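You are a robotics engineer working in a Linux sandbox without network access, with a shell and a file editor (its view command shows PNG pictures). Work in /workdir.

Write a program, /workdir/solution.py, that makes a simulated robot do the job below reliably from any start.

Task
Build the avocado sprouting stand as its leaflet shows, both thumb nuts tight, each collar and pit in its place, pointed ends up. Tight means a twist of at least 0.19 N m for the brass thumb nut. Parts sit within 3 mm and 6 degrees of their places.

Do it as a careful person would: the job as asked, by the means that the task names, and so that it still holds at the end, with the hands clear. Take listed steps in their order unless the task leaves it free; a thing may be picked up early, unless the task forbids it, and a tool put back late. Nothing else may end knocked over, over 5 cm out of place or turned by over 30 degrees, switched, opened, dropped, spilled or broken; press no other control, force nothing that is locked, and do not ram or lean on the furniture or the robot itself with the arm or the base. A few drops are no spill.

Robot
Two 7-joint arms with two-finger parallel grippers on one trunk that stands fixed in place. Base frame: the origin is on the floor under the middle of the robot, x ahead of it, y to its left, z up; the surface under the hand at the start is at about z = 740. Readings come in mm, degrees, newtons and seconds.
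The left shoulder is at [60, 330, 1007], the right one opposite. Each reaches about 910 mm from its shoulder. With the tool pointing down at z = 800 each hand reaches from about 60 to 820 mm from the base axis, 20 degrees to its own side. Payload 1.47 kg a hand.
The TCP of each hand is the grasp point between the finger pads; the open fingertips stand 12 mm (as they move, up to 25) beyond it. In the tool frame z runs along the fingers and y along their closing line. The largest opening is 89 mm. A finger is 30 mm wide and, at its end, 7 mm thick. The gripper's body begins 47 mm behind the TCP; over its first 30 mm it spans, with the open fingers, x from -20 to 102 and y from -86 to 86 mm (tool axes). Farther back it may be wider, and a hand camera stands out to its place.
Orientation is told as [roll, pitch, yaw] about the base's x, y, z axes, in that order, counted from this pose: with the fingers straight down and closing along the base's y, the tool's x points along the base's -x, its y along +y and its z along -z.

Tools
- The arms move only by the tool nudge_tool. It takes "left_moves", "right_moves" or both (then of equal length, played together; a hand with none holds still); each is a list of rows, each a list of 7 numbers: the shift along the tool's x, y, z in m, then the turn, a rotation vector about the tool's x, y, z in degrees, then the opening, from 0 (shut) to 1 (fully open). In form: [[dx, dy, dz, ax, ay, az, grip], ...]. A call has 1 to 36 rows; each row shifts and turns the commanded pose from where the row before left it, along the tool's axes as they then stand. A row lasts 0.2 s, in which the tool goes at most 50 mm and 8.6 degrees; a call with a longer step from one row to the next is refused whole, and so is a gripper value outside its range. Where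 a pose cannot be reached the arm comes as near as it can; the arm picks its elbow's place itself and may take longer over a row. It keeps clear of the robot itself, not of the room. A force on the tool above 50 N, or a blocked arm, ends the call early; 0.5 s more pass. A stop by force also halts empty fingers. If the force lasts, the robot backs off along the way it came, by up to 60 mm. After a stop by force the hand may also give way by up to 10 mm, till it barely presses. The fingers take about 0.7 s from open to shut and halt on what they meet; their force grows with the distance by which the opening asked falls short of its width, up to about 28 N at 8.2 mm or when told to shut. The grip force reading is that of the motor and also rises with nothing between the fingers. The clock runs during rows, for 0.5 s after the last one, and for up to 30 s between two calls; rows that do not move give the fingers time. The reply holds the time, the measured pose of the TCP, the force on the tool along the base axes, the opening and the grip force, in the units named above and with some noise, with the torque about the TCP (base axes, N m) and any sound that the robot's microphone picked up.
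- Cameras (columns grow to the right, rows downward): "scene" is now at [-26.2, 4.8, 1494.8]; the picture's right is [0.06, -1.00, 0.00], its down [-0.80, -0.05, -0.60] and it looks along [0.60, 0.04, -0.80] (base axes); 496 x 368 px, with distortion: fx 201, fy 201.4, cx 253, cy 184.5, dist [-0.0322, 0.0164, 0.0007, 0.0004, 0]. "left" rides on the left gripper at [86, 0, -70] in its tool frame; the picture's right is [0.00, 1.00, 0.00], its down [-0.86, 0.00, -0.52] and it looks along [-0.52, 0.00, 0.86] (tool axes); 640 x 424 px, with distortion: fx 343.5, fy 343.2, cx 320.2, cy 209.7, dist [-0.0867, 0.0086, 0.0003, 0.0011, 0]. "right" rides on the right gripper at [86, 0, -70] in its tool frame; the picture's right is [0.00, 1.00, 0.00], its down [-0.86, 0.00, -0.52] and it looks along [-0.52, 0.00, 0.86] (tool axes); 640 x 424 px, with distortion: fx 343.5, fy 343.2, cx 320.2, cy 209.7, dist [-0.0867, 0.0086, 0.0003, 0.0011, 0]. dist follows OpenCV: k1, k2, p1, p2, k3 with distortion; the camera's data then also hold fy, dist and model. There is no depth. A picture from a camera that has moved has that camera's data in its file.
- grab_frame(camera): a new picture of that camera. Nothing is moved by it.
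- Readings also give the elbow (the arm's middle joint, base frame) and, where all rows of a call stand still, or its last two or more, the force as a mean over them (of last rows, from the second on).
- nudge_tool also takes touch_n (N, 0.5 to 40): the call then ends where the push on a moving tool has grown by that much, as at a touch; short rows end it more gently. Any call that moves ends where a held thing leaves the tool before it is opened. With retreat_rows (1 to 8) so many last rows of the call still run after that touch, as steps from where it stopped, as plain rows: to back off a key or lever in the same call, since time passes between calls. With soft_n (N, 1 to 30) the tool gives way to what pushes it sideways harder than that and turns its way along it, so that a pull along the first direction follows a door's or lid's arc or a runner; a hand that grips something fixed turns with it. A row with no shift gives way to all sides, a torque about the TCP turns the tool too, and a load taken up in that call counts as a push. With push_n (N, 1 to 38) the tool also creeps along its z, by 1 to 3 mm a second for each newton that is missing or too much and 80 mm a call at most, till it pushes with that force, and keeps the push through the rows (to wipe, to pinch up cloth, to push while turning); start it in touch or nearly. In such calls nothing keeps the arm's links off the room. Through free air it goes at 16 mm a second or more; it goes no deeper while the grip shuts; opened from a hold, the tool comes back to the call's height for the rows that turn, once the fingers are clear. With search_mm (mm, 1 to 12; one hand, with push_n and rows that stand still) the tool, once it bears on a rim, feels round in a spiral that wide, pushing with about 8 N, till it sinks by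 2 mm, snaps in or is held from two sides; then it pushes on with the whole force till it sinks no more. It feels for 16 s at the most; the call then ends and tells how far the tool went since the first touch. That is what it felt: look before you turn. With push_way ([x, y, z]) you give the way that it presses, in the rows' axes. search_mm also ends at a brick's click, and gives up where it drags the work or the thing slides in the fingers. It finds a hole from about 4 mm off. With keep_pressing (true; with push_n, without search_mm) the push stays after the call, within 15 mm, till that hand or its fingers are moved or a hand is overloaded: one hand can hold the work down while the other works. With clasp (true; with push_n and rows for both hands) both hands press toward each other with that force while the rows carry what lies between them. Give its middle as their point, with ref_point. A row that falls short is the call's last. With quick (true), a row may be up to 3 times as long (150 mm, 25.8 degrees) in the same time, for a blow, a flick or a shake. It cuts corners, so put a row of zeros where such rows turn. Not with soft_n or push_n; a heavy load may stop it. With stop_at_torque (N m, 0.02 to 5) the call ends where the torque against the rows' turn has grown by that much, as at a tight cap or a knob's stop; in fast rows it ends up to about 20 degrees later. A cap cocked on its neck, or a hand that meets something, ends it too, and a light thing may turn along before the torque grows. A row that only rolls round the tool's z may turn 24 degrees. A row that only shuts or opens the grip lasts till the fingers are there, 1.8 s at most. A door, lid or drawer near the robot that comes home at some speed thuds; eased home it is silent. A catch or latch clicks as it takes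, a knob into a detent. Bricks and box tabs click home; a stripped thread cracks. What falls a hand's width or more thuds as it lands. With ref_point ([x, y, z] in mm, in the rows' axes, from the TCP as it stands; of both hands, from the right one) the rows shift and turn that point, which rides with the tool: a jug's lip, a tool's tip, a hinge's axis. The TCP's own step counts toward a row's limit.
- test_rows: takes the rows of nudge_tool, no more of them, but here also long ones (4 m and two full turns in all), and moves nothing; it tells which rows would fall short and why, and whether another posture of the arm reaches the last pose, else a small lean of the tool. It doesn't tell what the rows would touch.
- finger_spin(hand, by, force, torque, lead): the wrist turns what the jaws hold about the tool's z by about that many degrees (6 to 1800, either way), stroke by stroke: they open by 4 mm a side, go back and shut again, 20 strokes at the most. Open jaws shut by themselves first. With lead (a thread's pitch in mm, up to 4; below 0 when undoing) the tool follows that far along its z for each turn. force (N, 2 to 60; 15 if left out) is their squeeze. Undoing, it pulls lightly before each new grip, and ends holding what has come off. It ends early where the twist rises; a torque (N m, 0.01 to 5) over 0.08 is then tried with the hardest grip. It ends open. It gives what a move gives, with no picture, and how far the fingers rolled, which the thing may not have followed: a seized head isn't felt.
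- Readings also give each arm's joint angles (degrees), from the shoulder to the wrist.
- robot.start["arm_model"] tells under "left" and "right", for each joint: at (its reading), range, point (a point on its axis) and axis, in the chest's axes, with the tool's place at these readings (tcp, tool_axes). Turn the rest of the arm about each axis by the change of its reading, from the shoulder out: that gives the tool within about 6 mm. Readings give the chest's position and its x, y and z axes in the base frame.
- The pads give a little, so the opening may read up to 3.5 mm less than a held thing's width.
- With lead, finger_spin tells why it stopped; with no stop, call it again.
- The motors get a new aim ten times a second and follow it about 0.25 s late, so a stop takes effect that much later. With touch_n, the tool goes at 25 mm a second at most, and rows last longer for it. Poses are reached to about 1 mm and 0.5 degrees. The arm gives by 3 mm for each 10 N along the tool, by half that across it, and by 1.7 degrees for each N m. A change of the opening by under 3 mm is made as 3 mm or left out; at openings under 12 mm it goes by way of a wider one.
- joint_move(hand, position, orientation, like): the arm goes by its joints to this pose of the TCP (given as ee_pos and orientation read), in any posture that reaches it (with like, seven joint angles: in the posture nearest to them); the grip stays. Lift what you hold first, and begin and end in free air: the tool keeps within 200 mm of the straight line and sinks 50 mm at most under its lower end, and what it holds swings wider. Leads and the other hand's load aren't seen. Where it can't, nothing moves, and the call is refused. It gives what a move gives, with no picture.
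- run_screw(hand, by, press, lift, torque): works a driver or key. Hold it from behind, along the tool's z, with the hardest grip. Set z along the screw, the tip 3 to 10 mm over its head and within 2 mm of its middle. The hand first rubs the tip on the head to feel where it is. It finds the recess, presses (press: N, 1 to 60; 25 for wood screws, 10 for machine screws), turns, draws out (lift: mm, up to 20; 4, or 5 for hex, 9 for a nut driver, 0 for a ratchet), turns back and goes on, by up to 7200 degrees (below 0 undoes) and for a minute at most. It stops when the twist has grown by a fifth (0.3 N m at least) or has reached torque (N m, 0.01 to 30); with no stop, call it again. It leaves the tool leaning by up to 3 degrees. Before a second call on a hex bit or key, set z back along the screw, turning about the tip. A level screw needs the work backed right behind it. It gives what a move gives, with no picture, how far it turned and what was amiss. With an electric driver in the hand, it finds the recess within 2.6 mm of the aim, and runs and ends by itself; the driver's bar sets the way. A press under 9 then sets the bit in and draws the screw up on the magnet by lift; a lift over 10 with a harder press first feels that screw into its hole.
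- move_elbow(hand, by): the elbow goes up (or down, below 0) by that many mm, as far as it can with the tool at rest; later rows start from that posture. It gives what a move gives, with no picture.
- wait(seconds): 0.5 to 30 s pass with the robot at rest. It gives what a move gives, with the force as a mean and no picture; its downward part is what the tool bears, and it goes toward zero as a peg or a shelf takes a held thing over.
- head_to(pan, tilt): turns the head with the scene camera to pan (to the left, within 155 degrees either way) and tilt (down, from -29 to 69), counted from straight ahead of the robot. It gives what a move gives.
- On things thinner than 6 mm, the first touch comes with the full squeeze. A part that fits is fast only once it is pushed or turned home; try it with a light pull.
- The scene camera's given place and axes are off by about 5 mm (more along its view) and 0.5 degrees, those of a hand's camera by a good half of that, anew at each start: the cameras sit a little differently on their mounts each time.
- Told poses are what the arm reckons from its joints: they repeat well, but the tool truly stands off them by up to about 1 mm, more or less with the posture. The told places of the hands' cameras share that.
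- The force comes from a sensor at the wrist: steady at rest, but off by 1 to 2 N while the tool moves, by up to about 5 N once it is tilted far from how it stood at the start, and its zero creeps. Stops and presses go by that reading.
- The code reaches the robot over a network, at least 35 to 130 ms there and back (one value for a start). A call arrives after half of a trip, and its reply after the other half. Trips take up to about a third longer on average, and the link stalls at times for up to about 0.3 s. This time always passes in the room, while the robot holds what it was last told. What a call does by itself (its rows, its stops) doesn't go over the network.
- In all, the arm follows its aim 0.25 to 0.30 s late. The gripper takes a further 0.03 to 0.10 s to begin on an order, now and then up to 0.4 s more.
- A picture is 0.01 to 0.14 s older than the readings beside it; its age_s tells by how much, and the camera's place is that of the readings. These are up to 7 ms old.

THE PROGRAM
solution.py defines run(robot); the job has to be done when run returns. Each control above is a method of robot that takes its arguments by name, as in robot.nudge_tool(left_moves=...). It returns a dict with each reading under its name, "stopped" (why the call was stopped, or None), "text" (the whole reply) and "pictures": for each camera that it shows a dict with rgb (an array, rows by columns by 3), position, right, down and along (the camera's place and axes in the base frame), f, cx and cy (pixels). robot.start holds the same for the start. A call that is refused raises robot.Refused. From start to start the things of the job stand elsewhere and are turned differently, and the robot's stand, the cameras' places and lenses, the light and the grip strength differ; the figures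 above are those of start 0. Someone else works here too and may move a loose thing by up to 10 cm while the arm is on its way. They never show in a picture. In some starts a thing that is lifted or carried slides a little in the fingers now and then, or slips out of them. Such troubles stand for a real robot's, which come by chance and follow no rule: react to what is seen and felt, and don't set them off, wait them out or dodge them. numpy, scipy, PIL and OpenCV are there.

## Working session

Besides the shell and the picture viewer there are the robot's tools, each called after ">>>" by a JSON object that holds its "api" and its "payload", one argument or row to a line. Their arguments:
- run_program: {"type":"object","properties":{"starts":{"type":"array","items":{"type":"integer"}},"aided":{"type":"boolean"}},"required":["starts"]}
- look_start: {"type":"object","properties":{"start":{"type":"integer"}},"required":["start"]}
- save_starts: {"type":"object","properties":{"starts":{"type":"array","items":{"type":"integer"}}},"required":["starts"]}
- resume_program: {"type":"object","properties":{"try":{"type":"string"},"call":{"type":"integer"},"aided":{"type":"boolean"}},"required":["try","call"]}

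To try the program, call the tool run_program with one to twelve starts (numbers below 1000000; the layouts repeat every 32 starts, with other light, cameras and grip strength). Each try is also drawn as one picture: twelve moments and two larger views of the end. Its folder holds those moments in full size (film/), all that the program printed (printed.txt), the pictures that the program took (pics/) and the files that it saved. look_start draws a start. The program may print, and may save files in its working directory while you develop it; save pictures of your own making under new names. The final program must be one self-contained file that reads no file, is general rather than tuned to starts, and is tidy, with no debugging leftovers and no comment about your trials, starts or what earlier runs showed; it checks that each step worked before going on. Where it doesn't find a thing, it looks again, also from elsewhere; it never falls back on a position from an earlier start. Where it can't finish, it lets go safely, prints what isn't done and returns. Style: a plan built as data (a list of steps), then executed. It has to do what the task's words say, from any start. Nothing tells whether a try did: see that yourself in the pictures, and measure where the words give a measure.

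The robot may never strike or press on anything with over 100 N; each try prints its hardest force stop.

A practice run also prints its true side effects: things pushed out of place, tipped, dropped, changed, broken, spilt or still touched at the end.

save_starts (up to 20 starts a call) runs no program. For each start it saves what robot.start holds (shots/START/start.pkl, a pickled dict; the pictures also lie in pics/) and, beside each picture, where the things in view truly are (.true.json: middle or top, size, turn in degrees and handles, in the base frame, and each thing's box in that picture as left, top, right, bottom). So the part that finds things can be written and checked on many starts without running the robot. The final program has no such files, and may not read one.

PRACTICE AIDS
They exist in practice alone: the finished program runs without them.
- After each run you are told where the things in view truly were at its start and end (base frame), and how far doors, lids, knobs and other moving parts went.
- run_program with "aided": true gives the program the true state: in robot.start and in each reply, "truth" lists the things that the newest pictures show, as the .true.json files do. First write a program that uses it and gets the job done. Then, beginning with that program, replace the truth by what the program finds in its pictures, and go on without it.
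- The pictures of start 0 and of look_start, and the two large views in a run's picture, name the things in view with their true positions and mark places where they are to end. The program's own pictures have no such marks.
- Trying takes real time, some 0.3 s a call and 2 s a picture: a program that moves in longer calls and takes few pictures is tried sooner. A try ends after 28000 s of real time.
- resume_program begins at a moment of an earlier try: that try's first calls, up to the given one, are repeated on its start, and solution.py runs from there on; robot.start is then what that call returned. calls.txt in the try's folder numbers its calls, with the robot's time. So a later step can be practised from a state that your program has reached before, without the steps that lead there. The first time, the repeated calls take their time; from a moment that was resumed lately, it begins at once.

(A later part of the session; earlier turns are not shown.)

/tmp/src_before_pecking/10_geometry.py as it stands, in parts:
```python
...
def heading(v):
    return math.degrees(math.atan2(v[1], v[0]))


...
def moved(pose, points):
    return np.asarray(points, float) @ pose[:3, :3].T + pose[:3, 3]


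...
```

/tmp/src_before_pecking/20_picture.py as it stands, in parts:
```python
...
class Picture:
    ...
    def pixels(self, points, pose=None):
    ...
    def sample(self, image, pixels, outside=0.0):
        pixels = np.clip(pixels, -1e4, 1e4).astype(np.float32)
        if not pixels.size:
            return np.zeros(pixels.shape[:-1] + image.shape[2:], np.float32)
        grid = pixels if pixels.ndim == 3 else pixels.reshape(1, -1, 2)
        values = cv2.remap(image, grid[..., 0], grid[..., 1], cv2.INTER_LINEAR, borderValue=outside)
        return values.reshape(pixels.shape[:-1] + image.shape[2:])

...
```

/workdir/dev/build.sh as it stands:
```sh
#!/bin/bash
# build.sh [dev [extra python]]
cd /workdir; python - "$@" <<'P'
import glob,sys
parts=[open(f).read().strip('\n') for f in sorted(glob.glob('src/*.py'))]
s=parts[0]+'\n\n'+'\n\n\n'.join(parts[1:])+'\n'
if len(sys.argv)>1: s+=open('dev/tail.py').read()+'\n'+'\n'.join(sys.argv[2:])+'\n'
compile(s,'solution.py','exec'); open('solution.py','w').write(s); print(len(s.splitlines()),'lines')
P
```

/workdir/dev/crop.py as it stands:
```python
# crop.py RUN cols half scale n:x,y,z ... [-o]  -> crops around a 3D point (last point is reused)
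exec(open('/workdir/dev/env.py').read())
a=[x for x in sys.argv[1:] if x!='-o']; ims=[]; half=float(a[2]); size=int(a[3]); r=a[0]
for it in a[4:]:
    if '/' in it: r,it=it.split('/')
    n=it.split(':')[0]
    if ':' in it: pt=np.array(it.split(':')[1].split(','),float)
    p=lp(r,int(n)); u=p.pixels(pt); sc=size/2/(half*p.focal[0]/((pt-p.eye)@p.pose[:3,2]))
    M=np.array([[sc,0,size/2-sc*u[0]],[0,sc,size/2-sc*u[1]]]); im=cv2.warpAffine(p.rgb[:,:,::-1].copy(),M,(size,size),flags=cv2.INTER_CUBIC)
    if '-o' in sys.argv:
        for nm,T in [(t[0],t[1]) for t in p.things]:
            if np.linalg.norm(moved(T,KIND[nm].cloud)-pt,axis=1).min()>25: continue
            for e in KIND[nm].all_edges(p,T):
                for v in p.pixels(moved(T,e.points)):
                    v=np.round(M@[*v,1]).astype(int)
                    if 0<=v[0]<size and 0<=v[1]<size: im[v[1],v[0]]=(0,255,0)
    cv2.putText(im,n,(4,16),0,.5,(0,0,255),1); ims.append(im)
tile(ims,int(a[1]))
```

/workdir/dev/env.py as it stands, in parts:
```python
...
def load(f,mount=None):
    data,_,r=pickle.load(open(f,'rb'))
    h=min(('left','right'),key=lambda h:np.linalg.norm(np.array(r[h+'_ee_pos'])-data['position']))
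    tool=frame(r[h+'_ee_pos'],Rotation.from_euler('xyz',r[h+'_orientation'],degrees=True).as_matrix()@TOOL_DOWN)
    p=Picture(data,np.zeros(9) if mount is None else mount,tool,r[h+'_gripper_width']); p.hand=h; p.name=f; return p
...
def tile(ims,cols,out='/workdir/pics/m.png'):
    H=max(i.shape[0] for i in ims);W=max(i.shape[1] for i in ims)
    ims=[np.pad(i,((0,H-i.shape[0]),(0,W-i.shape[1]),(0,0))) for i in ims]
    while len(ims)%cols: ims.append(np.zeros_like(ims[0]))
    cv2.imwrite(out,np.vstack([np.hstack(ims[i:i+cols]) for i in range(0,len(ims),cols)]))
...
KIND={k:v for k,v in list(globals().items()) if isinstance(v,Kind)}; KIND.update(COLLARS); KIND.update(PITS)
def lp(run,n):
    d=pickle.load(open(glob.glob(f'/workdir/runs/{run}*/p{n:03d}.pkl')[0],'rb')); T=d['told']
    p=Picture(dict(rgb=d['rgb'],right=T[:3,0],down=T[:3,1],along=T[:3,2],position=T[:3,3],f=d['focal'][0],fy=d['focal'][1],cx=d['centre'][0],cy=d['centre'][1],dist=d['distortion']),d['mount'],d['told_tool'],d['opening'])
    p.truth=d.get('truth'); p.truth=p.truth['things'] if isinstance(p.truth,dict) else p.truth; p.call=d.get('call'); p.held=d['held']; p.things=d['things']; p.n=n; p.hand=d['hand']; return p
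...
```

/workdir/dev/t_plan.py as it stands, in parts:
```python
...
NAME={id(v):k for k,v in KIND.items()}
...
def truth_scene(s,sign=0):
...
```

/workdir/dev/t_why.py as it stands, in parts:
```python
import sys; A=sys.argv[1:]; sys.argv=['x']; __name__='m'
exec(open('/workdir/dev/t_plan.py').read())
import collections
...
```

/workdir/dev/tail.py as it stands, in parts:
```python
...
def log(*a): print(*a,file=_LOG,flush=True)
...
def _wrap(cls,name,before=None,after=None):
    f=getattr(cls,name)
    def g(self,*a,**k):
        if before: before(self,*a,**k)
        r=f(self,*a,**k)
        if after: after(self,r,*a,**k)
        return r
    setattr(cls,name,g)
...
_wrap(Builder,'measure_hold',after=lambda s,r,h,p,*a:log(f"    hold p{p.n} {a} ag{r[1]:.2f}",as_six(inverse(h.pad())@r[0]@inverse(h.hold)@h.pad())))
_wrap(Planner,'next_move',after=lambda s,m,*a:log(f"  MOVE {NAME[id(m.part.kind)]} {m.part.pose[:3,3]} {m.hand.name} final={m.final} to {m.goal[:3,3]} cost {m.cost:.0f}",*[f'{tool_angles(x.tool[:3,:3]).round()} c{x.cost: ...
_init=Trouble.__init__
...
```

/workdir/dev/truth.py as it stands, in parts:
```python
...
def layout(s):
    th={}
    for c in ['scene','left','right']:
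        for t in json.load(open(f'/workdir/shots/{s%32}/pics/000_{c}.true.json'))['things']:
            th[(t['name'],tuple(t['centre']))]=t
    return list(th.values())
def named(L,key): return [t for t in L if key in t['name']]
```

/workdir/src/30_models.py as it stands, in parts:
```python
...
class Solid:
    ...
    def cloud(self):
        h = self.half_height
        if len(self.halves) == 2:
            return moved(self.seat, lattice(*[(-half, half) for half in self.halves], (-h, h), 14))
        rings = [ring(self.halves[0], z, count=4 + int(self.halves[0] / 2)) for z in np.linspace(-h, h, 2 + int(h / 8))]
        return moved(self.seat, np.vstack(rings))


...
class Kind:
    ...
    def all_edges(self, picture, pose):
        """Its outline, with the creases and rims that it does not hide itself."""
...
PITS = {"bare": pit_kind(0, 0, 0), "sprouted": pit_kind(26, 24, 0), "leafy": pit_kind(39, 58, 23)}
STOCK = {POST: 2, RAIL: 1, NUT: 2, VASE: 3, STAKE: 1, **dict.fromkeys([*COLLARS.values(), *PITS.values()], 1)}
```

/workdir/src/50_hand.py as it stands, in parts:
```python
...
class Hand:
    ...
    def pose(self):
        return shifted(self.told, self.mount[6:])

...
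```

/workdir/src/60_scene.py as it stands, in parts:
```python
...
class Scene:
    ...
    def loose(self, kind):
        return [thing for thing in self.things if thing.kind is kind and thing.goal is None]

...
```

```bash
cd /workdir && cat > dev/t_map.py <<'E'
import sys; A=sys.argv[1:]; sys.argv=['x']; __name__='m'
exec(open('/workdir/dev/t_plan.py').read())
def draw_scene(S,label,c=None,half=170,size=340):
    im=np.full((size,size,3),225,np.uint8); k=size/2/half
    c=moved(S.loose(PITS['leafy'])[0].pose,(0,0,40))[:2] if c is None else c
    f=lambda P:np.c_[size/2-(P[:,1]-c[1])*k,size/2-(P[:,0]-c[0])*k]
    for t in sorted(S.things,key=lambda t:t.kind is PITS['leafy']):
        for so in t.kind.solids:
            h=cv2.convexHull((f(moved(t.pose,so.cloud()))*8).astype(np.int32)); cv2.polylines(im,[h],True,(0,0,200) if t.kind is PITS['leafy'] else (90,60,0),1,cv2.LINE_AA,3)
        u=f(t.pose[None,:3,3])[0]; cv2.putText(im,NAME[id(t.kind)][:4],(int(u[0]-12),int(u[1])),0,.35,(0,100,0),1)
    cv2.putText(im,label+' @%d,%d'%tuple(c),(4,14),0,.5,(0,0,0),1); return cv2.copyMakeBorder(im,1,1,1,1,0)
tile([draw_scene(truth_scene(int(a.split(':')[0]),int(a.split(':')[1]) if ':' in a else 0),a) for a in A],4)
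E
python dev/t_map.py 3 4 7 8 9 10 13 14 15 21 22 23
```

```text
(no output)
```

View /workdir/pics/m.png

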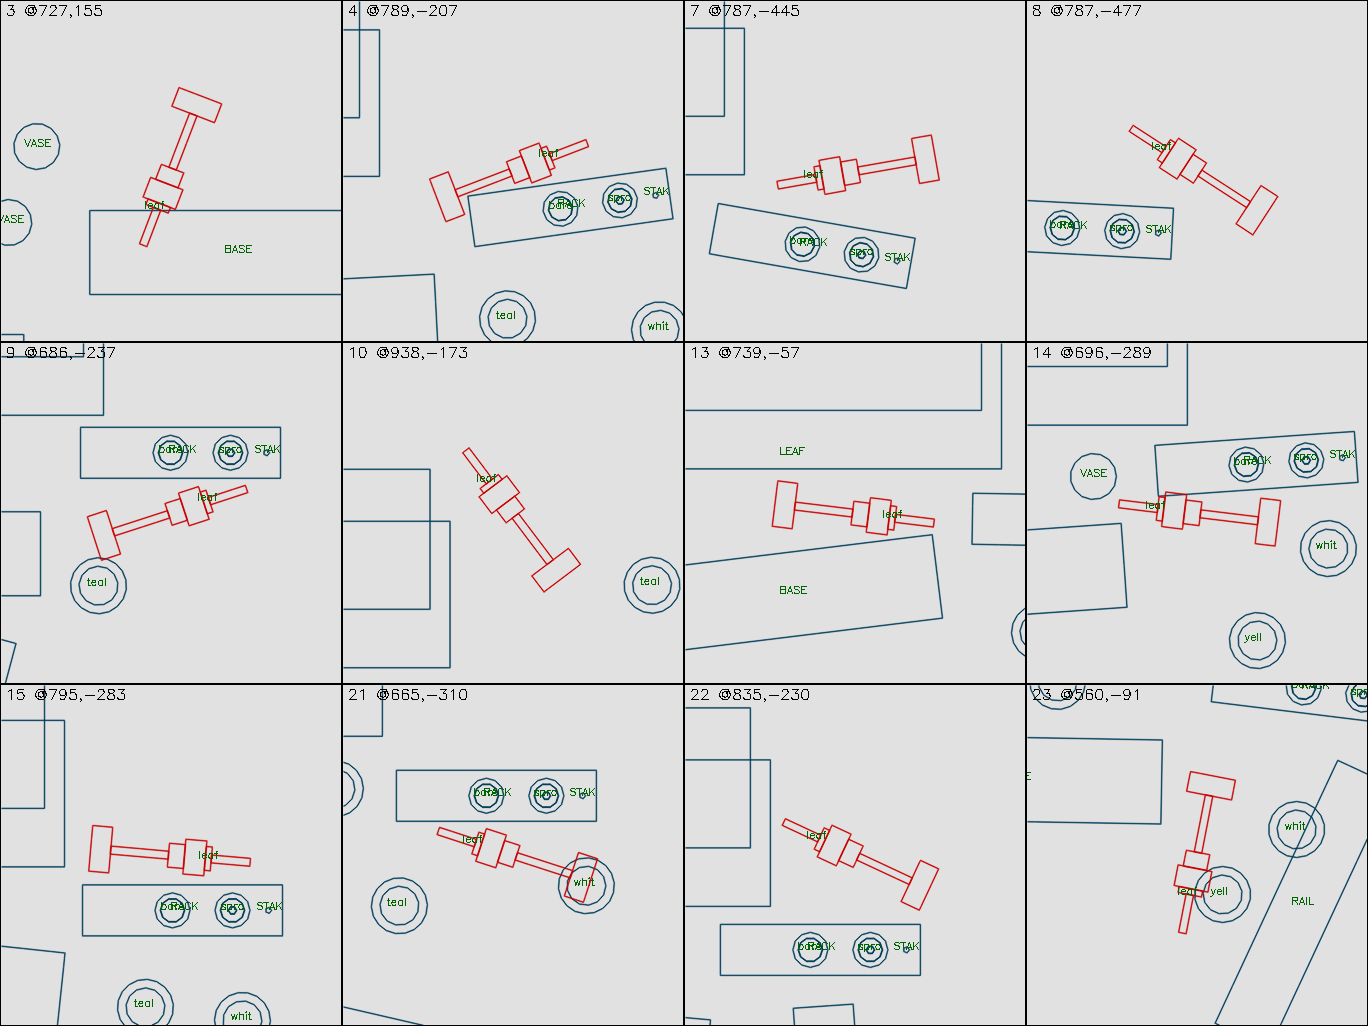

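```bash
cd /workdir && python - <<'E'
s=open('dev/tail.py').read()
s=s.replace("""_wrap(Planner,'next_move',after=lambda s,m,*a:log(""","""_wrap(Planner,'next_move',after=lambda s,m,*a:log('  NO MOVE') if not m else log(""")
open('dev/tail.py','w').write(s)
E
dev/build.sh dev "PLAN[1:]=[('dump',lambda b:_dump(b,list(PARTS.values())[0]),())]"
```

```text
2015 lines
```

>>> {"api": "run_program", "payload": {
  "starts": [36,40,45,46,47,51,53,54,61]
}}

```text
start 36: the program ran to its end; ended at 93 s after 41 calls; force stops 0; side effects: none; picture: runs/015_start36/film.png
truly, at the start (base frame, mm): sprouting stand base middle [637.0, 16.0, 751.0], turned -87.0 degrees; stand post middle [459.0, 235.0, 791.0], turned -90.0 degrees; stand post middle [459.0, 179.0, 791.0], turned -90.0 degrees; vase rail middle [461.0, -226.0, 744.0], turned -68.0 degrees; glass vase middle [439.0, 89.0, 790.0], turned -37.0 degrees; white pit collar middle [631.0, -354.0, 749.0], turned -170.0 degrees; bare avocado pit middle [752.0, -255.0, 809.0], turned -82.0 degrees; glass vase middle [621.0, 214.0, 790.0], turned -24.0 degrees; teal pit collar middle [642.0, -202.0, 749.0], turned -55.0 degrees; sprouted avocado pit middle [760.0, -315.0, 807.0], turned -82.0 degrees; glass vase middle [641.0, 369.0, 790.0], turned 147.0 degrees; yellow pit collar middle [541.0, -235.0, 749.0], turned -90.0 degrees; leafy avocado pit middle [789.0, -207.0, 755.0], turned -159.0 degrees; bamboo stake middle [765.0, -350.0, 852.0], turned -82.0 degrees; brass thumb nut middle [713.0, 293.0, 748.0], turned 55.0 degrees; brass thumb nut middle [602.0, 302.0, 748.0], turned -5.0 degrees
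truly, at the end (base frame, mm): sprouting stand base middle [637.0, 16.0, 751.0], turned -87.0 degrees; stand post middle [459.0, 235.0, 791.0], turned -90.0 degrees; stand post middle [459.0, 179.0, 791.0], turned -90.0 degrees; vase rail middle [461.0, -226.0, 744.0], turned -68.0 degrees; glass vase middle [439.0, 89.0, 790.0], turned -37.0 degrees; white pit collar middle [631.0, -354.0, 749.0], turned -170.0 degrees; bare avocado pit middle [752.0, -255.0, 809.0], turned -82.0 degrees; glass vase middle [621.0, 214.0, 790.0], turned -24.0 degrees; teal pit collar middle [642.0, -202.0, 749.0], turned -55.0 degrees; sprouted avocado pit middle [760.0, -315.0, 807.0], turned -82.0 degrees; glass vase middle [641.0, 369.0, 790.0], turned 147.0 degrees; yellow pit collar middle [541.0, -235.0, 749.0], turned -90.0 degrees; leafy avocado pit middle [789.0, -207.0, 755.0], turned -159.0 degrees; bamboo stake middle [765.0, -350.0, 852.0], turned -82.0 degrees; brass thumb nut middle [602.0, 302.0, 748.0], turned -5.0 degrees; salsa jar middle [495.0, -600.0, 778.0], turned -90.0 degrees
The stand is built.

start 40: the program ran to its end; ended at 93 s after 41 calls; force stops 0; side effects: none; picture: runs/015_start40/film.png
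truly, at the start (base frame, mm): sprouting stand base middle [654.0, -18.0, 751.0], turned -95.0 degrees; stand post middle [548.0, 254.0, 791.0], turned -87.0 degrees; stand post middle [551.0, 198.0, 791.0], turned -87.0 degrees; vase rail middle [541.0, -74.0, 762.0], turned 92.0 degrees; glass vase middle [748.0, -90.0, 790.0], turned 89.0 degrees; white pit collar middle [544.0, -269.0, 749.0], turned 11.0 degrees; bare avocado pit middle [731.0, -342.0, 809.0], turned -93.0 degrees; glass vase middle [675.0, 184.0, 790.0], turned -85.0 degrees; teal pit collar middle [545.0, -381.0, 749.0], turned -29.0 degrees; sprouted avocado pit middle [728.0, -402.0, 807.0], turned -93.0 degrees; glass vase middle [415.0, 61.0, 790.0], turned -178.0 degrees; yellow pit collar middle [395.0, -80.0, 749.0], turned -97.0 degrees; leafy avocado pit middle [787.0, -478.0, 755.0], turned -33.0 degrees; bamboo stake middle [726.0, -437.0, 852.0], turned -93.0 degrees; brass thumb nut middle [689.0, 309.0, 748.0], turned -118.0 degrees; brass thumb nut middle [627.0, 262.0, 748.0], turned 179.0 degrees
truly, at the end (base frame, mm): sprouting stand base middle [654.0, -18.0, 751.0], turned -95.0 degrees; stand post middle [548.0, 254.0, 791.0], turned -87.0 degrees; stand post middle [551.0, 198.0, 791.0], turned -87.0 degrees; vase rail middle [541.0, -74.0, 762.0], turned 92.0 degrees; glass vase middle [748.0, -90.0, 790.0], turned 89.0 degrees; white pit collar middle [544.0, -269.0, 749.0], turned 11.0 degrees; bare avocado pit middle [731.0, -342.0, 809.0], turned -93.0 degrees; glass vase middle [675.0, 184.0, 790.0], turned -85.0 degrees; teal pit collar middle [545.0, -381.0, 749.0], turned -29.0 degrees; sprouted avocado pit middle [728.0, -402.0, 807.0], turned -93.0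 degrees; glass vase middle [415.0, 61.0, 790.0], turned -178.0 degrees; yellow pit collar middle [395.0, -80.0, 749.0], turned -97.0 degrees; leafy avocado pit middle [787.0, -478.0, 755.0], turned -33.0 degrees; bamboo stake middle [726.0, -437.0, 852.0], turned -93.0 degrees; brass thumb nut middle [689.0, 309.0, 748.0], turned -118.0 degrees; brass thumb nut middle [627.0, 262.0, 748.0], turned 179.0 degrees
The stand is built.

start 45: the program ran to its end; ended at 91 s after 41 calls; force stops 0; side effects: none; picture: runs/015_start45/film.png
truly, at the start (base frame, mm): sprouting stand base middle [659.0, 6.0, 751.0], turned -83.0 degrees; stand post middle [495.0, 239.0, 791.0], turned -82.0 degrees; stand post middle [503.0, 183.0, 791.0], turned -82.0 degrees; vase rail middle [392.0, 118.0, 744.0], turned -91.0 degrees; glass vase middle [746.0, 318.0, 790.0], turned 169.0 degrees; white pit collar middle [621.0, -242.0, 749.0], turned -108.0 degrees; bare avocado pit middle [733.0, -265.0, 809.0], turned -91.0 degrees; glass vase middle [681.0, 210.0, 790.0], turned 2.0 degrees; teal pit collar middle [813.0, -309.0, 749.0], turned 9.0 degrees; sprouted avocado pit middle [732.0, -325.0, 807.0], turned -91.0 degrees; glass vase middle [673.0, 387.0, 790.0], turned -159.0 degrees; yellow pit collar middle [525.0, -229.0, 749.0], turned -158.0 degrees; leafy avocado pit middle [740.0, -57.0, 755.0], turned 173.0 degrees; bamboo stake middle [731.0, -360.0, 852.0], turned -91.0 degrees; brass thumb nut middle [654.0, 264.0, 748.0], turned -100.0 degrees; brass thumb nut middle [555.0, 271.0, 748.0], turned 86.0 degrees
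truly, at the end (base frame, mm): sprouting stand base middle [659.0, 6.0, 751.0], turned -83.0 degrees; stand post middle [495.0, 239.0, 791.0], turned -82.0 degrees; stand post middle [503.0, 183.0, 791.0], turned -82.0 degrees; vase rail middle [392.0, 118.0, 744.0], turned -91.0 degrees; glass vase middle [746.0, 318.0, 790.0], turned 169.0 degrees; white pit collar middle [621.0, -242.0, 749.0], turned -108.0 degrees; bare avocado pit middle [733.0, -265.0, 809.0], turned -91.0 degrees; glass vase middle [681.0, 210.0, 790.0], turned 2.0 degrees; teal pit collar middle [813.0, -309.0, 749.0], turned 9.0 degrees; sprouted avocado pit middle [732.0, -325.0, 807.0], turned -91.0 degrees; glass vase middle [673.0, 387.0, 790.0], turned -159.0 degrees; yellow pit collar middle [525.0, -229.0, 749.0], turned -158.0 degrees; leafy avocado pit middle [740.0, -57.0, 755.0], turned 173.0 degrees; bamboo stake middle [731.0, -360.0, 852.0], turned -91.0 degrees; brass thumb nut middle [654.0, 264.0, 748.0], turned -100.0 degrees; salsa jar middle [495.0, -600.0, 778.0], turned -90.0 degrees
The stand is built.

start 46: the program ran to its end; ended at 92 s after 41 calls; force stops 0; side effects: none; picture: runs/015_start46/film.png
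truly, at the start (base frame, mm): sprouting stand base middle [634.0, -69.0, 751.0], turned -86.0 degrees; stand post middle [534.0, 189.0, 791.0], turned -77.0 degrees; stand post middle [547.0, 135.0, 791.0], turned -77.0 degrees; vase rail middle [440.0, -116.0, 755.0], turned -87.0 degrees; glass vase middle [733.0, -185.0, 790.0], turned 174.0 degrees; white pit collar middle [661.0, -420.0, 749.0], turned -103.0 degrees; bare avocado pit middle [745.0, -338.0, 809.0], turned -86.0 degrees; glass vase middle [375.0, 147.0, 790.0], turned -105.0 degrees; teal pit collar middle [424.0, -361.0, 749.0], turned 156.0 degrees; sprouted avocado pit middle [749.0, -398.0, 807.0], turned -86.0 degrees; glass vase middle [657.0, 328.0, 790.0], turned 60.0 degrees; yellow pit collar middle [569.0, -349.0, 749.0], turned 105.0 degrees; leafy avocado pit middle [696.0, -290.0, 757.0], turned -7.0 degrees; bamboo stake middle [751.0, -433.0, 852.0], turned -86.0 degrees; brass thumb nut middle [764.0, -89.0, 748.0], turned 52.0 degrees; brass thumb nut middle [687.0, 128.0, 748.0], turned -7.0 degrees
truly, at the end (base frame, mm): sprouting stand base middle [634.0, -69.0, 751.0], turned -86.0 degrees; stand post middle [534.0, 189.0, 791.0], turned -77.0 degrees; stand post middle [547.0, 135.0, 791.0], turned -77.0 degrees; vase rail middle [440.0, -116.0, 755.0], turned -87.0 degrees; glass vase middle [733.0, -185.0, 790.0], turned 174.0 degrees; white pit collar middle [661.0, -420.0, 749.0], turned -103.0 degrees; bare avocado pit middle [745.0, -338.0, 809.0], turned -86.0 degrees; glass vase middle [375.0, 147.0, 790.0], turned -105.0 degrees; teal pit collar middle [424.0, -361.0, 749.0], turned 156.0 degrees; sprouted avocado pit middle [749.0, -398.0, 807.0],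 turned -86.0 degrees; glass vase middle [657.0, 328.0, 790.0], turned 60.0 degrees; yellow pit collar middle [569.0, -349.0, 749.0], turned 105.0 degrees; leafy avocado pit middle [696.0, -290.0, 757.0], turned -7.0 degrees; bamboo stake middle [751.0, -433.0, 852.0], turned -86.0 degrees; brass thumb nut middle [764.0, -89.0, 748.0], turned 52.0 degrees; brass thumb nut middle [687.0, 128.0, 748.0], turned -7.0 degrees
The stand is built.

start 47: the program ran to its end; ended at 98 s after 41 calls; force stops 0; side effects: none; picture: runs/015_start47/film.png
truly, at the start (base frame, mm): sprouting stand base middle [672.0, -27.0, 751.0], turned -96.0 degrees; stand post middle [577.0, 284.0, 791.0], turned -94.0 degrees; stand post middle [573.0, 228.0, 791.0], turned -94.0 degrees; vase rail middle [473.0, -25.0, 754.0], turned 68.0 degrees; glass vase middle [760.0, 299.0, 790.0], turned -161.0 degrees; white pit collar middle [631.0, -355.0, 749.0], turned 129.0 degrees; bare avocado pit middle [741.0, -285.0, 809.0], turned -90.0 degrees; glass vase middle [449.0, 222.0, 790.0], turned -104.0 degrees; teal pit collar middle [644.0, -258.0, 749.0], turned -84.0 degrees; sprouted avocado pit middle [741.0, -345.0, 807.0], turned -90.0 degrees; glass vase middle [692.0, 218.0, 790.0], turned -46.0 degrees; yellow pit collar middle [547.0, -236.0, 749.0], turned -81.0 degrees; leafy avocado pit middle [796.0, -282.0, 758.0], turned 175.0 degrees; bamboo stake middle [741.0, -380.0, 852.0], turned -90.0 degrees; brass thumb nut middle [497.0, 308.0, 748.0], turned -31.0 degrees; brass thumb nut middle [616.0, 342.0, 748.0], turned 100.0 degrees
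truly, at the end (base frame, mm): sprouting stand base middle [672.0, -27.0, 751.0], turned -96.0 degrees; stand post middle [577.0, 284.0, 791.0], turned -94.0 degrees; stand post middle [573.0, 228.0, 791.0], turned -94.0 degrees; vase rail middle [473.0, -25.0, 754.0], turned 68.0 degrees; glass vase middle [760.0, 299.0, 790.0], turned -161.0 degrees; white pit collar middle [631.0, -355.0, 749.0], turned 129.0 degrees; bare avocado pit middle [741.0, -285.0, 809.0], turned -90.0 degrees; glass vase middle [449.0, 222.0, 790.0], turned -104.0 degrees; teal pit collar middle [644.0, -258.0, 749.0], turned -84.0 degrees; sprouted avocado pit middle [741.0, -345.0, 807.0], turned -90.0 degrees; glass vase middle [692.0, 218.0, 790.0], turned -46.0 degrees; yellow pit collar middle [547.0, -236.0, 749.0], turned -81.0 degrees; leafy avocado pit middle [796.0, -282.0, 758.0], turned 175.0 degrees; bamboo stake middle [741.0, -380.0, 852.0], turned -90.0 degrees; brass thumb nut middle [497.0, 308.0, 748.0], turned -31.0 degrees; brass thumb nut middle [616.0, 342.0, 748.0], turned 100.0 degrees
The stand is built.

start 51: the program ran to its end; ended at 90 s after 41 calls; force stops 0; side effects: none; picture: runs/015_start51/film.png
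truly, at the start (base frame, mm): sprouting stand base middle [637.0, -4.0, 751.0], turned -89.0 degrees; stand post middle [568.0, 285.0, 791.0], turned -83.0 degrees; stand post middle [575.0, 229.0, 791.0], turned -83.0 degrees; vase rail middle [452.0, -181.0, 744.0], turned -76.0 degrees; glass vase middle [438.0, 227.0, 790.0], turned -79.0 degrees; white pit collar middle [740.0, -69.0, 749.0], turned -152.0 degrees; bare avocado pit middle [732.0, -299.0, 809.0], turned -89.0 degrees; glass vase middle [380.0, 18.0, 790.0], turned 123.0 degrees; teal pit collar middle [827.0, -387.0, 749.0], turned 151.0 degrees; sprouted avocado pit middle [733.0, -359.0, 807.0], turned -89.0 degrees; glass vase middle [655.0, 196.0, 790.0], turned -148.0 degrees; yellow pit collar middle [637.0, -257.0, 749.0], turned -122.0 degrees; leafy avocado pit middle [838.0, -272.0, 755.0], turned -36.0 degrees; bamboo stake middle [734.0, -395.0, 852.0], turned -89.0 degrees; brass thumb nut middle [642.0, 397.0, 748.0], turned 104.0 degrees; brass thumb nut middle [548.0, 438.0, 748.0], turned 97.0 degrees
truly, at the end (base frame, mm): sprouting stand base middle [637.0, -4.0, 751.0], turned -89.0 degrees; stand post middle [568.0, 285.0, 791.0], turned -83.0 degrees; stand post middle [575.0, 229.0, 791.0], turned -83.0 degrees; vase rail middle [452.0, -181.0, 744.0], turned -76.0 degrees; glass vase middle [438.0, 227.0, 790.0], turned -79.0 degrees; white pit collar middle [740.0, -69.0, 749.0], turned -152.0 degrees; bare avocado pit middle [732.0, -299.0, 809.0], turned -89.0 degrees; glass vase middle [380.0, 18.0, 790.0], turned 123.0 degrees; teal pit collar middle [827.0, -387.0, 749.0], turned 151.0 degrees; sprouted avocado pit middle [733.0, -359.0, 807.0], turned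 -89.0 degrees; glass vase middle [655.0, 196.0, 790.0], turned -148.0 degrees; yellow pit collar middle [637.0, -257.0, 749.0], turned -122.0 degrees; leafy avocado pit middle [838.0, -272.0, 755.0], turned -36.0 degrees; bamboo stake middle [734.0, -395.0, 852.0], turned -89.0 degrees; brass thumb nut middle [642.0, 397.0, 748.0], turned 104.0 degrees; brass thumb nut middle [548.0, 438.0, 748.0], turned 97.0 degrees
The stand is built.

start 53: the program ran to its end; ended at 90 s after 41 calls; force stops 0; side effects: none; picture: runs/015_start53/film.png
truly, at the start (base frame, mm): sprouting stand base middle [634.0, 31.0, 751.0], turned -90.0 degrees; stand post middle [535.0, 291.0, 791.0], turned -90.0 degrees; stand post middle [534.0, 235.0, 791.0], turned -90.0 degrees; vase rail middle [461.0, -235.0, 754.0], turned 77.0 degrees; glass vase middle [684.0, 233.0, 790.0], turned 176.0 degrees; white pit collar middle [635.0, -383.0, 749.0], turned 76.0 degrees; bare avocado pit middle [725.0, -283.0, 809.0], turned -90.0 degrees; glass vase middle [421.0, 245.0, 790.0], turned -145.0 degrees; teal pit collar middle [615.0, -196.0, 749.0], turned -108.0 degrees; sprouted avocado pit middle [725.0, -343.0, 807.0], turned -90.0 degrees; glass vase middle [730.0, -1.0, 790.0], turned 26.0 degrees; yellow pit collar middle [732.0, -132.0, 749.0], turned -149.0 degrees; leafy avocado pit middle [665.0, -311.0, 758.0], turned -18.0 degrees; bamboo stake middle [725.0, -378.0, 852.0], turned -90.0 degrees; brass thumb nut middle [719.0, 311.0, 748.0], turned -107.0 degrees; brass thumb nut middle [664.0, 310.0, 748.0], turned 20.0 degrees
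truly, at the end (base frame, mm): sprouting stand base middle [634.0, 31.0, 751.0], turned -90.0 degrees; stand post middle [535.0, 291.0, 791.0], turned -90.0 degrees; stand post middle [534.0, 235.0, 791.0], turned -90.0 degrees; vase rail middle [461.0, -235.0, 754.0], turned 77.0 degrees; glass vase middle [684.0, 233.0, 790.0], turned 176.0 degrees; white pit collar middle [635.0, -383.0, 749.0], turned 76.0 degrees; bare avocado pit middle [725.0, -283.0, 809.0], turned -90.0 degrees; glass vase middle [421.0, 245.0, 790.0], turned -145.0 degrees; teal pit collar middle [615.0, -196.0, 749.0], turned -108.0 degrees; sprouted avocado pit middle [725.0, -343.0, 807.0], turned -90.0 degrees; glass vase middle [730.0, -1.0, 790.0], turned 26.0 degrees; yellow pit collar middle [732.0, -132.0, 749.0], turned -149.0 degrees; leafy avocado pit middle [665.0, -311.0, 758.0], turned -18.0 degrees; bamboo stake middle [725.0, -378.0, 852.0], turned -90.0 degrees; brass thumb nut middle [719.0, 311.0, 748.0], turned -107.0 degrees; brass thumb nut middle [664.0, 310.0, 748.0], turned 20.0 degrees
The stand is built.

start 54: the program ran to its end; ended at 90 s after 41 calls; force stops 0; side effects: none; picture: runs/015_start54/film.png
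truly, at the start (base frame, mm): sprouting stand base middle [642.0, 65.0, 751.0], turned -95.0 degrees; stand post middle [651.0, 358.0, 791.0], turned -100.0 degrees; stand post middle [641.0, 303.0, 791.0], turned -100.0 degrees; vase rail middle [540.0, -208.0, 760.0], turned 4.0 degrees; glass vase middle [378.0, 197.0, 790.0], turned 135.0 degrees; white pit collar middle [591.0, -220.0, 749.0], turned -90.0 degrees; bare avocado pit middle [741.0, -185.0, 809.0], turned -90.0 degrees; glass vase middle [729.0, 362.0, 790.0], turned 123.0 degrees; teal pit collar middle [569.0, -131.0, 749.0], turned -96.0 degrees; sprouted avocado pit middle [741.0, -245.0, 807.0], turned -90.0 degrees; glass vase middle [740.0, 119.0, 790.0], turned -83.0 degrees; yellow pit collar middle [565.0, -298.0, 749.0], turned -167.0 degrees; leafy avocado pit middle [835.0, -231.0, 755.0], turned -25.0 degrees; bamboo stake middle [741.0, -280.0, 852.0], turned -90.0 degrees; brass thumb nut middle [537.0, 427.0, 748.0], turned -174.0 degrees; brass thumb nut middle [548.0, 329.0, 748.0], turned 58.0 degrees
truly, at the end (base frame, mm): sprouting stand base middle [642.0, 65.0, 751.0], turned -95.0 degrees; stand post middle [651.0, 358.0, 791.0], turned -100.0 degrees; stand post middle [641.0, 303.0, 791.0], turned -100.0 degrees; vase rail middle [540.0, -208.0, 760.0], turned 4.0 degrees; glass vase middle [378.0, 197.0, 790.0], turned 135.0 degrees; white pit collar middle [591.0, -220.0, 749.0], turned -90.0 degrees; bare avocado pit middle [741.0, -185.0, 809.0], turned -90.0 degrees; glass vase middle [729.0, 362.0, 790.0], turned 123.0 degrees; teal pit collar middle [569.0, -131.0, 749.0], turned -96.0 degrees; sprouted avocado pit middle [741.0, -245.0, 807.0], turned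 -90.0 degrees; glass vase middle [740.0, 119.0, 790.0], turned -83.0 degrees; yellow pit collar middle [565.0, -298.0, 749.0], turned -167.0 degrees; leafy avocado pit middle [835.0, -231.0, 755.0], turned -25.0 degrees; bamboo stake middle [741.0, -280.0, 852.0], turned -90.0 degrees; brass thumb nut middle [537.0, 427.0, 748.0], turned -174.0 degrees; brass thumb nut middle [548.0, 329.0, 748.0], turned 58.0 degrees
The stand is built.

start 61: the program ran to its end; ended at 94 s after 41 calls; force stops 0; side effects: none; picture: runs/015_start61/film.png
truly, at the start (base frame, mm): sprouting stand base middle [629.0, -12.0, 751.0], turned -90.0 degrees; stand post middle [530.0, 282.0, 791.0], turned -54.0 degrees; stand post middle [563.0, 237.0, 791.0], turned -54.0 degrees; vase rail middle [435.0, -153.0, 748.0], turned 66.0 degrees; glass vase middle [730.0, -82.0, 790.0], turned 7.0 degrees; white pit collar middle [521.0, -391.0, 749.0], turned 110.0 degrees; bare avocado pit middle [723.0, -290.0, 809.0], turned -84.0 degrees; glass vase middle [708.0, 411.0, 790.0], turned 67.0 degrees; teal pit collar middle [388.0, -55.0, 749.0], turned 45.0 degrees; sprouted avocado pit middle [729.0, -350.0, 807.0], turned -84.0 degrees; glass vase middle [644.0, 201.0, 790.0], turned 18.0 degrees; yellow pit collar middle [604.0, -254.0, 749.0], turned 7.0 degrees; leafy avocado pit middle [824.0, -327.0, 755.0], turned -150.0 degrees; bamboo stake middle [733.0, -385.0, 852.0], turned -84.0 degrees; brass thumb nut middle [709.0, 154.0, 748.0], turned 17.0 degrees; brass thumb nut middle [715.0, 294.0, 748.0], turned -96.0 degrees
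truly, at the end (base frame, mm): sprouting stand base middle [629.0, -12.0, 751.0], turned -90.0 degrees; stand post middle [530.0, 282.0, 791.0], turned -54.0 degrees; stand post middle [563.0, 237.0, 791.0], turned -54.0 degrees; vase rail middle [435.0, -153.0, 748.0], turned 66.0 degrees; glass vase middle [730.0, -82.0, 790.0], turned 7.0 degrees; white pit collar middle [521.0, -391.0, 749.0], turned 110.0 degrees; bare avocado pit middle [723.0, -290.0, 809.0], turned -84.0 degrees; glass vase middle [708.0, 411.0, 790.0], turned 67.0 degrees; teal pit collar middle [388.0, -55.0, 749.0], turned 45.0 degrees; sprouted avocado pit middle [729.0, -350.0, 807.0], turned -84.0 degrees; glass vase middle [644.0, 201.0, 790.0], turned 18.0 degrees; yellow pit collar middle [604.0, -254.0, 749.0], turned 7.0 degrees; leafy avocado pit middle [824.0, -327.0, 755.0], turned -150.0 degrees; bamboo stake middle [733.0, -385.0, 852.0], turned -84.0 degrees; brass thumb nut middle [709.0, 154.0, 748.0], turned 17.0 degrees; brass thumb nut middle [715.0, 294.0, 748.0], turned -96.0 degrees
The stand is built.
```

```bash
cd /workdir && cat > dev/t_stock.py <<'E'
# t_stock.py RUNPREFIX : compare s00.pkl with the truth, crop leafy
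import sys; A=sys.argv[1:]; sys.argv=['x']; __name__='m'
exec(open('/workdir/dev/t_plan.py').read())
TN={'POST':'stand post','RAIL':'vase rail','VASE':'glass vase','NUT':'brass thumb nut','white':'white pit collar','teal':'teal pit collar','yellow':'yellow pit collar','bare':'bare avocado pit','sprouted':'sprouted avocado pit','leafy':'leafy avocado pit','STAKE':'bamboo stake','BASE':'sprouting stand base'}
ims=[]
for d in sorted(sum((glob.glob(f'/workdir/runs/{a}*') for a in A),[]),key=lambda d:int(d.split('start')[-1])):
    s=int(d.split('start')[-1]); th=pickle.load(open(d+'/s00.pkl','rb'))['things']; L=layout(s); out=[]
    for k,n in TN.items():
        f=[v['pose'] for nm,v in th if nm==k]; t=[x for x in L if x['name']==n]
        if len(f)<STOCK.get(KIND[k],1): out.append('MISSING '+k)
        for P in f:
            c=moved(P,(0,0,41 if k=='leafy' else 4))
            e=min([np.linalg.norm(c[:2]-x['centre'][:2]) for x in t] or [-1])
            if e>3: out.append(f'{k} off {e:.0f}')
    lf=[v['pose'] for nm,v in th if nm=='leafy']; ll=[v['pose'] for nm,v in th if nm=='LEAFLET']
    print(s,s%32,out,[(moved(P,(0,0,17)).round(),round(heading(P[:3,2]))) for P in lf],[P[:2,3].round() for P in ll],[n for n in ('RACK','HOLDER','REST') if n not in [x[0] for x in th]])
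    pt=np.array(named(L,'leafy')[0]['centre']); p=min((lp(os.path.basename(d),n) for n in range(1,9)),key=lambda p:np.linalg.norm(p.eye-pt)+1e3*(p.sample(p.clear,p.pixels(pt[None]))[0]<.5))
    size=300; u=p.pixels(pt); sc=size/2/(120*p.focal[0]/((pt-p.eye)@p.pose[:3,2]))
    M=np.array([[sc,0,size/2-sc*u[0]],[0,sc,size/2-sc*u[1]]]); im=cv2.warpAffine(p.rgb[:,:,::-1].copy(),M,(size,size),flags=cv2.INTER_CUBIC)
    for P in lf:
        for e in KIND['leafy'].all_edges(p,P):
            for v in p.pixels(moved(P,e.points))[::2]:
                v=np.round(M@[*v,1]).astype(int)
                if 0<=v[0]<size and 0<=v[1]<size: im[v[1],v[0]]=(0,255,0)
    cv2.putText(im,'L%d'%(s%32),(4,16),0,.5,(0,0,255),1); ims.append(im)
tile(ims,5)
E
python dev/t_stock.py 015 014_start67; python dev/crop.py 008_start42 1 1 1 2>/dev/null; true
```

```text
36 4 [] [(array([ 799., -228.,  758.]), 109)] [array([778.,  26.])] []
40 8 [] [(array([ 798., -459.,  757.]), -124)] [array([804., -41.])] []
45 13 [] [(array([737., -80., 757.]), 82)] [array([804.,  -9.])] []
46 14 ['VASE off 4'] [(array([ 697., -266.,  758.]), -96)] [array([805., -58.])] []
47 15 ['leafy off 3'] [(array([ 797., -306.,  757.]), 85)] [array([810.,  -1.])] []
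51 19 [] [(array([ 850., -252.,  757.]), -128)] [array([806., -10.])] []
53 21 ['MISSING NUT'] [(array([ 670., -288.,  757.]), -107)] [array([804.,  -9.])] []
54 22 ['MISSING white'] [(array([ 844., -210.,  758.]), -117)] [array([807.,  75.])] []
61 29 [] [(array([ 836., -348.,  758.]), 118)] [array([818., -40.])] []
67 3 [] [(array([706., 162., 764.]), -20)] [array([804.,  94.])] []
```

View /workdir/pics/m.png

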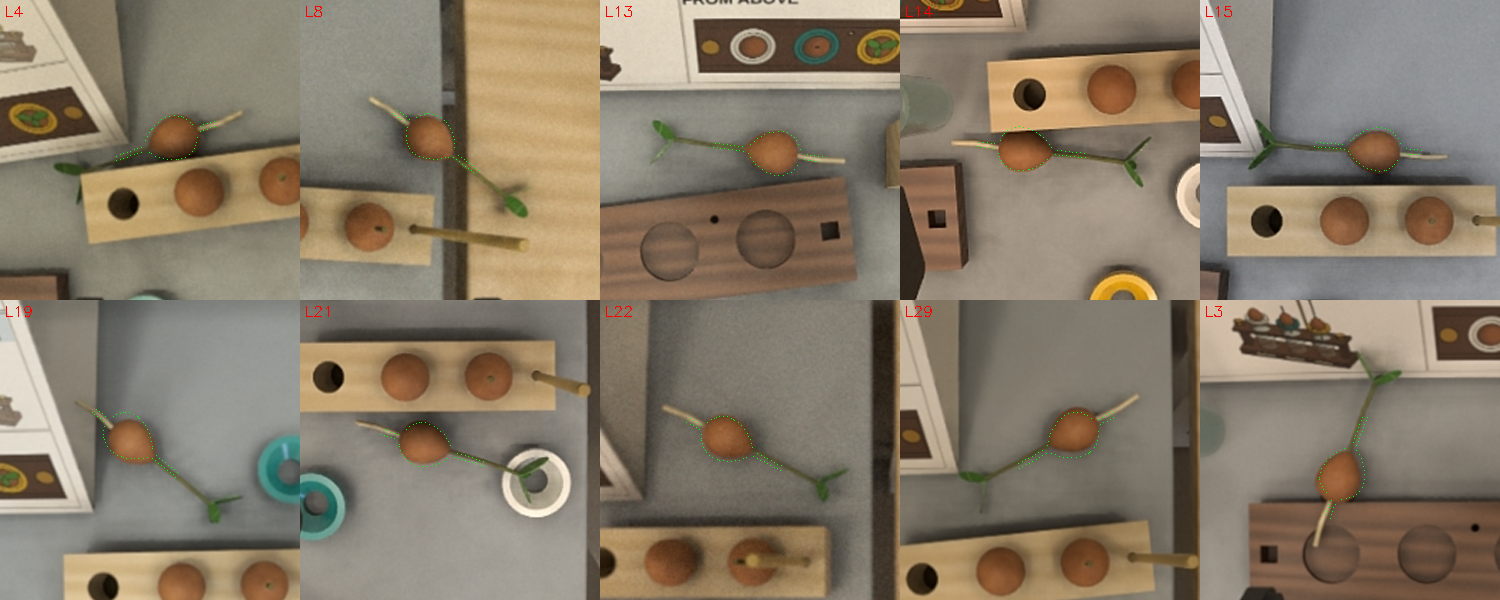

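```bash
cd /workdir
cat dev/t_sit.py dev/t_tilt.py | head -80; python dev/t_why.py 3 0 leafy | cut -c1-200
```

```text
exec(open('/workdir/dev/env.py').read())
run=sys.argv[1]; prev=0
for n in pics(run):
    p=lp(run,n); nb=sum(g is not None for _,_,g in p.things)
    if nb>prev:
        S=scene_of(p); t=min([t for t in S.things if t.goal is not None],key=lambda t:np.linalg.norm((p.tool-t.pose)[:2,3])-0.1*t.pose[2,3])
        g={'VASE':VASE_Z,'STAKE':STAKE_Z}.get(t.name,COLLAR_Z if t.name in COLLARS else PIT_Z if t.name in PITS else t.goal[2,3]); t.goal=t.goal.copy(); t.goal[2,3]=g
        goal=S.base.pose@t.goal; pose=frame(goal[:3,3],swing(t.pose[:3,2],UP)@t.pose[:3,:3]); V=S.views([p],t); t0=time.time()
        out=[]
        for dz in (0,-5):
          for sp in ((3,3,.02,.02,.02,4),(5,5,6,8,8,8)):
            q,m=V.study(t.kind,shifted(pose,dz*UP),sp); out.append('%.2f %s t%.1f'%(m,(moved(q,(0,0,t.kind.middle))-moved(goal,(0,0,t.kind.middle))).round(1),tilt(q)))
        print(n,t.name,' | '.join(out),'%.1fs'%(time.time()-t0))
    prev=nb
exec(open('/workdir/dev/env.py').read())
for run in sys.argv[2:]:
  for key in sys.argv[1].split(','):
    out=[];last=None
    for n in pics(run):
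        p=lp(run,n); t=[x for x in p.truth or [] if key in x['name'] and 'rack' not in x['name']]
        held=p.held and p.held[0].lower()==key
        if t and (held or (t[0]['tilt'],t[0]['centre'])!=last):
            last=(t[0]['tilt'],t[0]['centre'])
            out.append(f"{n}{'H' if held else ''}:t{t[0]['tilt']}"+(f"(me{tilt(p.tool@p.held[1]):.0f},w{p.opening:.1f},a{tool_angles(p.tool[:3,:3])[1]:.0f})" if held else f"z{t[0]['centre'][2]:.0f}"))
    print(run,key,' '.join(out))
base [646.  90. 740.] -90.0
rise 22 inway [] at [689.72 169.69 764.  ]
   (0.8, 'right', array([163.,  -8., -41.]), 5, 43, 50, np.True_, {'BASE': 0.8, 'table': np.float64(1.2)}, inf)
   (0.8, 'right', array([163.,  -8., -41.]), 5, 43, 50, np.False_, {'BASE': 0.8, 'table': np.float64(1.2)}, inf)
   (-0.5, 'right', array([163.,  -8., -41.]), 5, 43, 20, np.True_, {'BASE': -0.5, 'table': np.float64(0.3)}, None)
   (-0.5, 'right', array([163.,  -8., -41.]), 5, 43, 20, np.False_, {'BASE': -0.5, 'table': np.float64(0.3)}, None)
rise 130 inway [] at [689.72 169.69 764.  ]
   (-6.0, 'right', array([163.,  -8., -41.]), 4, 43, 50, np.False_, {'BASE': 0.8, 'RAIL': -4.4, 'VASE': -1.9, 'teal': -5.0, 'yellow': -4.5, 'sprouted': -6.0, 'table': np.float64(1.2)}, None)
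   (-6.3, 'right', array([163.,  -8., -41.]), 4, 43, 50, np.True_, {'BASE': 0.8, 'RAIL': -4.4, 'VASE': -1.9, 'teal': -4.5, 'yellow': -1.9, 'sprouted': -6.3, 'table': np.float64(1.2)}, None)
   (-6.9, 'right', array([163.,  -8., -41.]), 5, 43, 20, np.True_, {'BASE': -0.5, 'RAIL': -3.5, 'VASE': -2.8, 'teal': -4.7, 'yellow': -2.1, 'sprouted': -6.9, 'table': np.float64(0.3)}, None)
   (-6.9, 'right', array([163.,  -8., -41.]), 5, 43, 20, np.False_, {'BASE': -0.5, 'RAIL': -3.5, 'VASE': -2.8, 'teal': -4.8, 'yellow': -4.6, 'sprouted': -6.9, 'table': np.float64(0.3)}, None)
```

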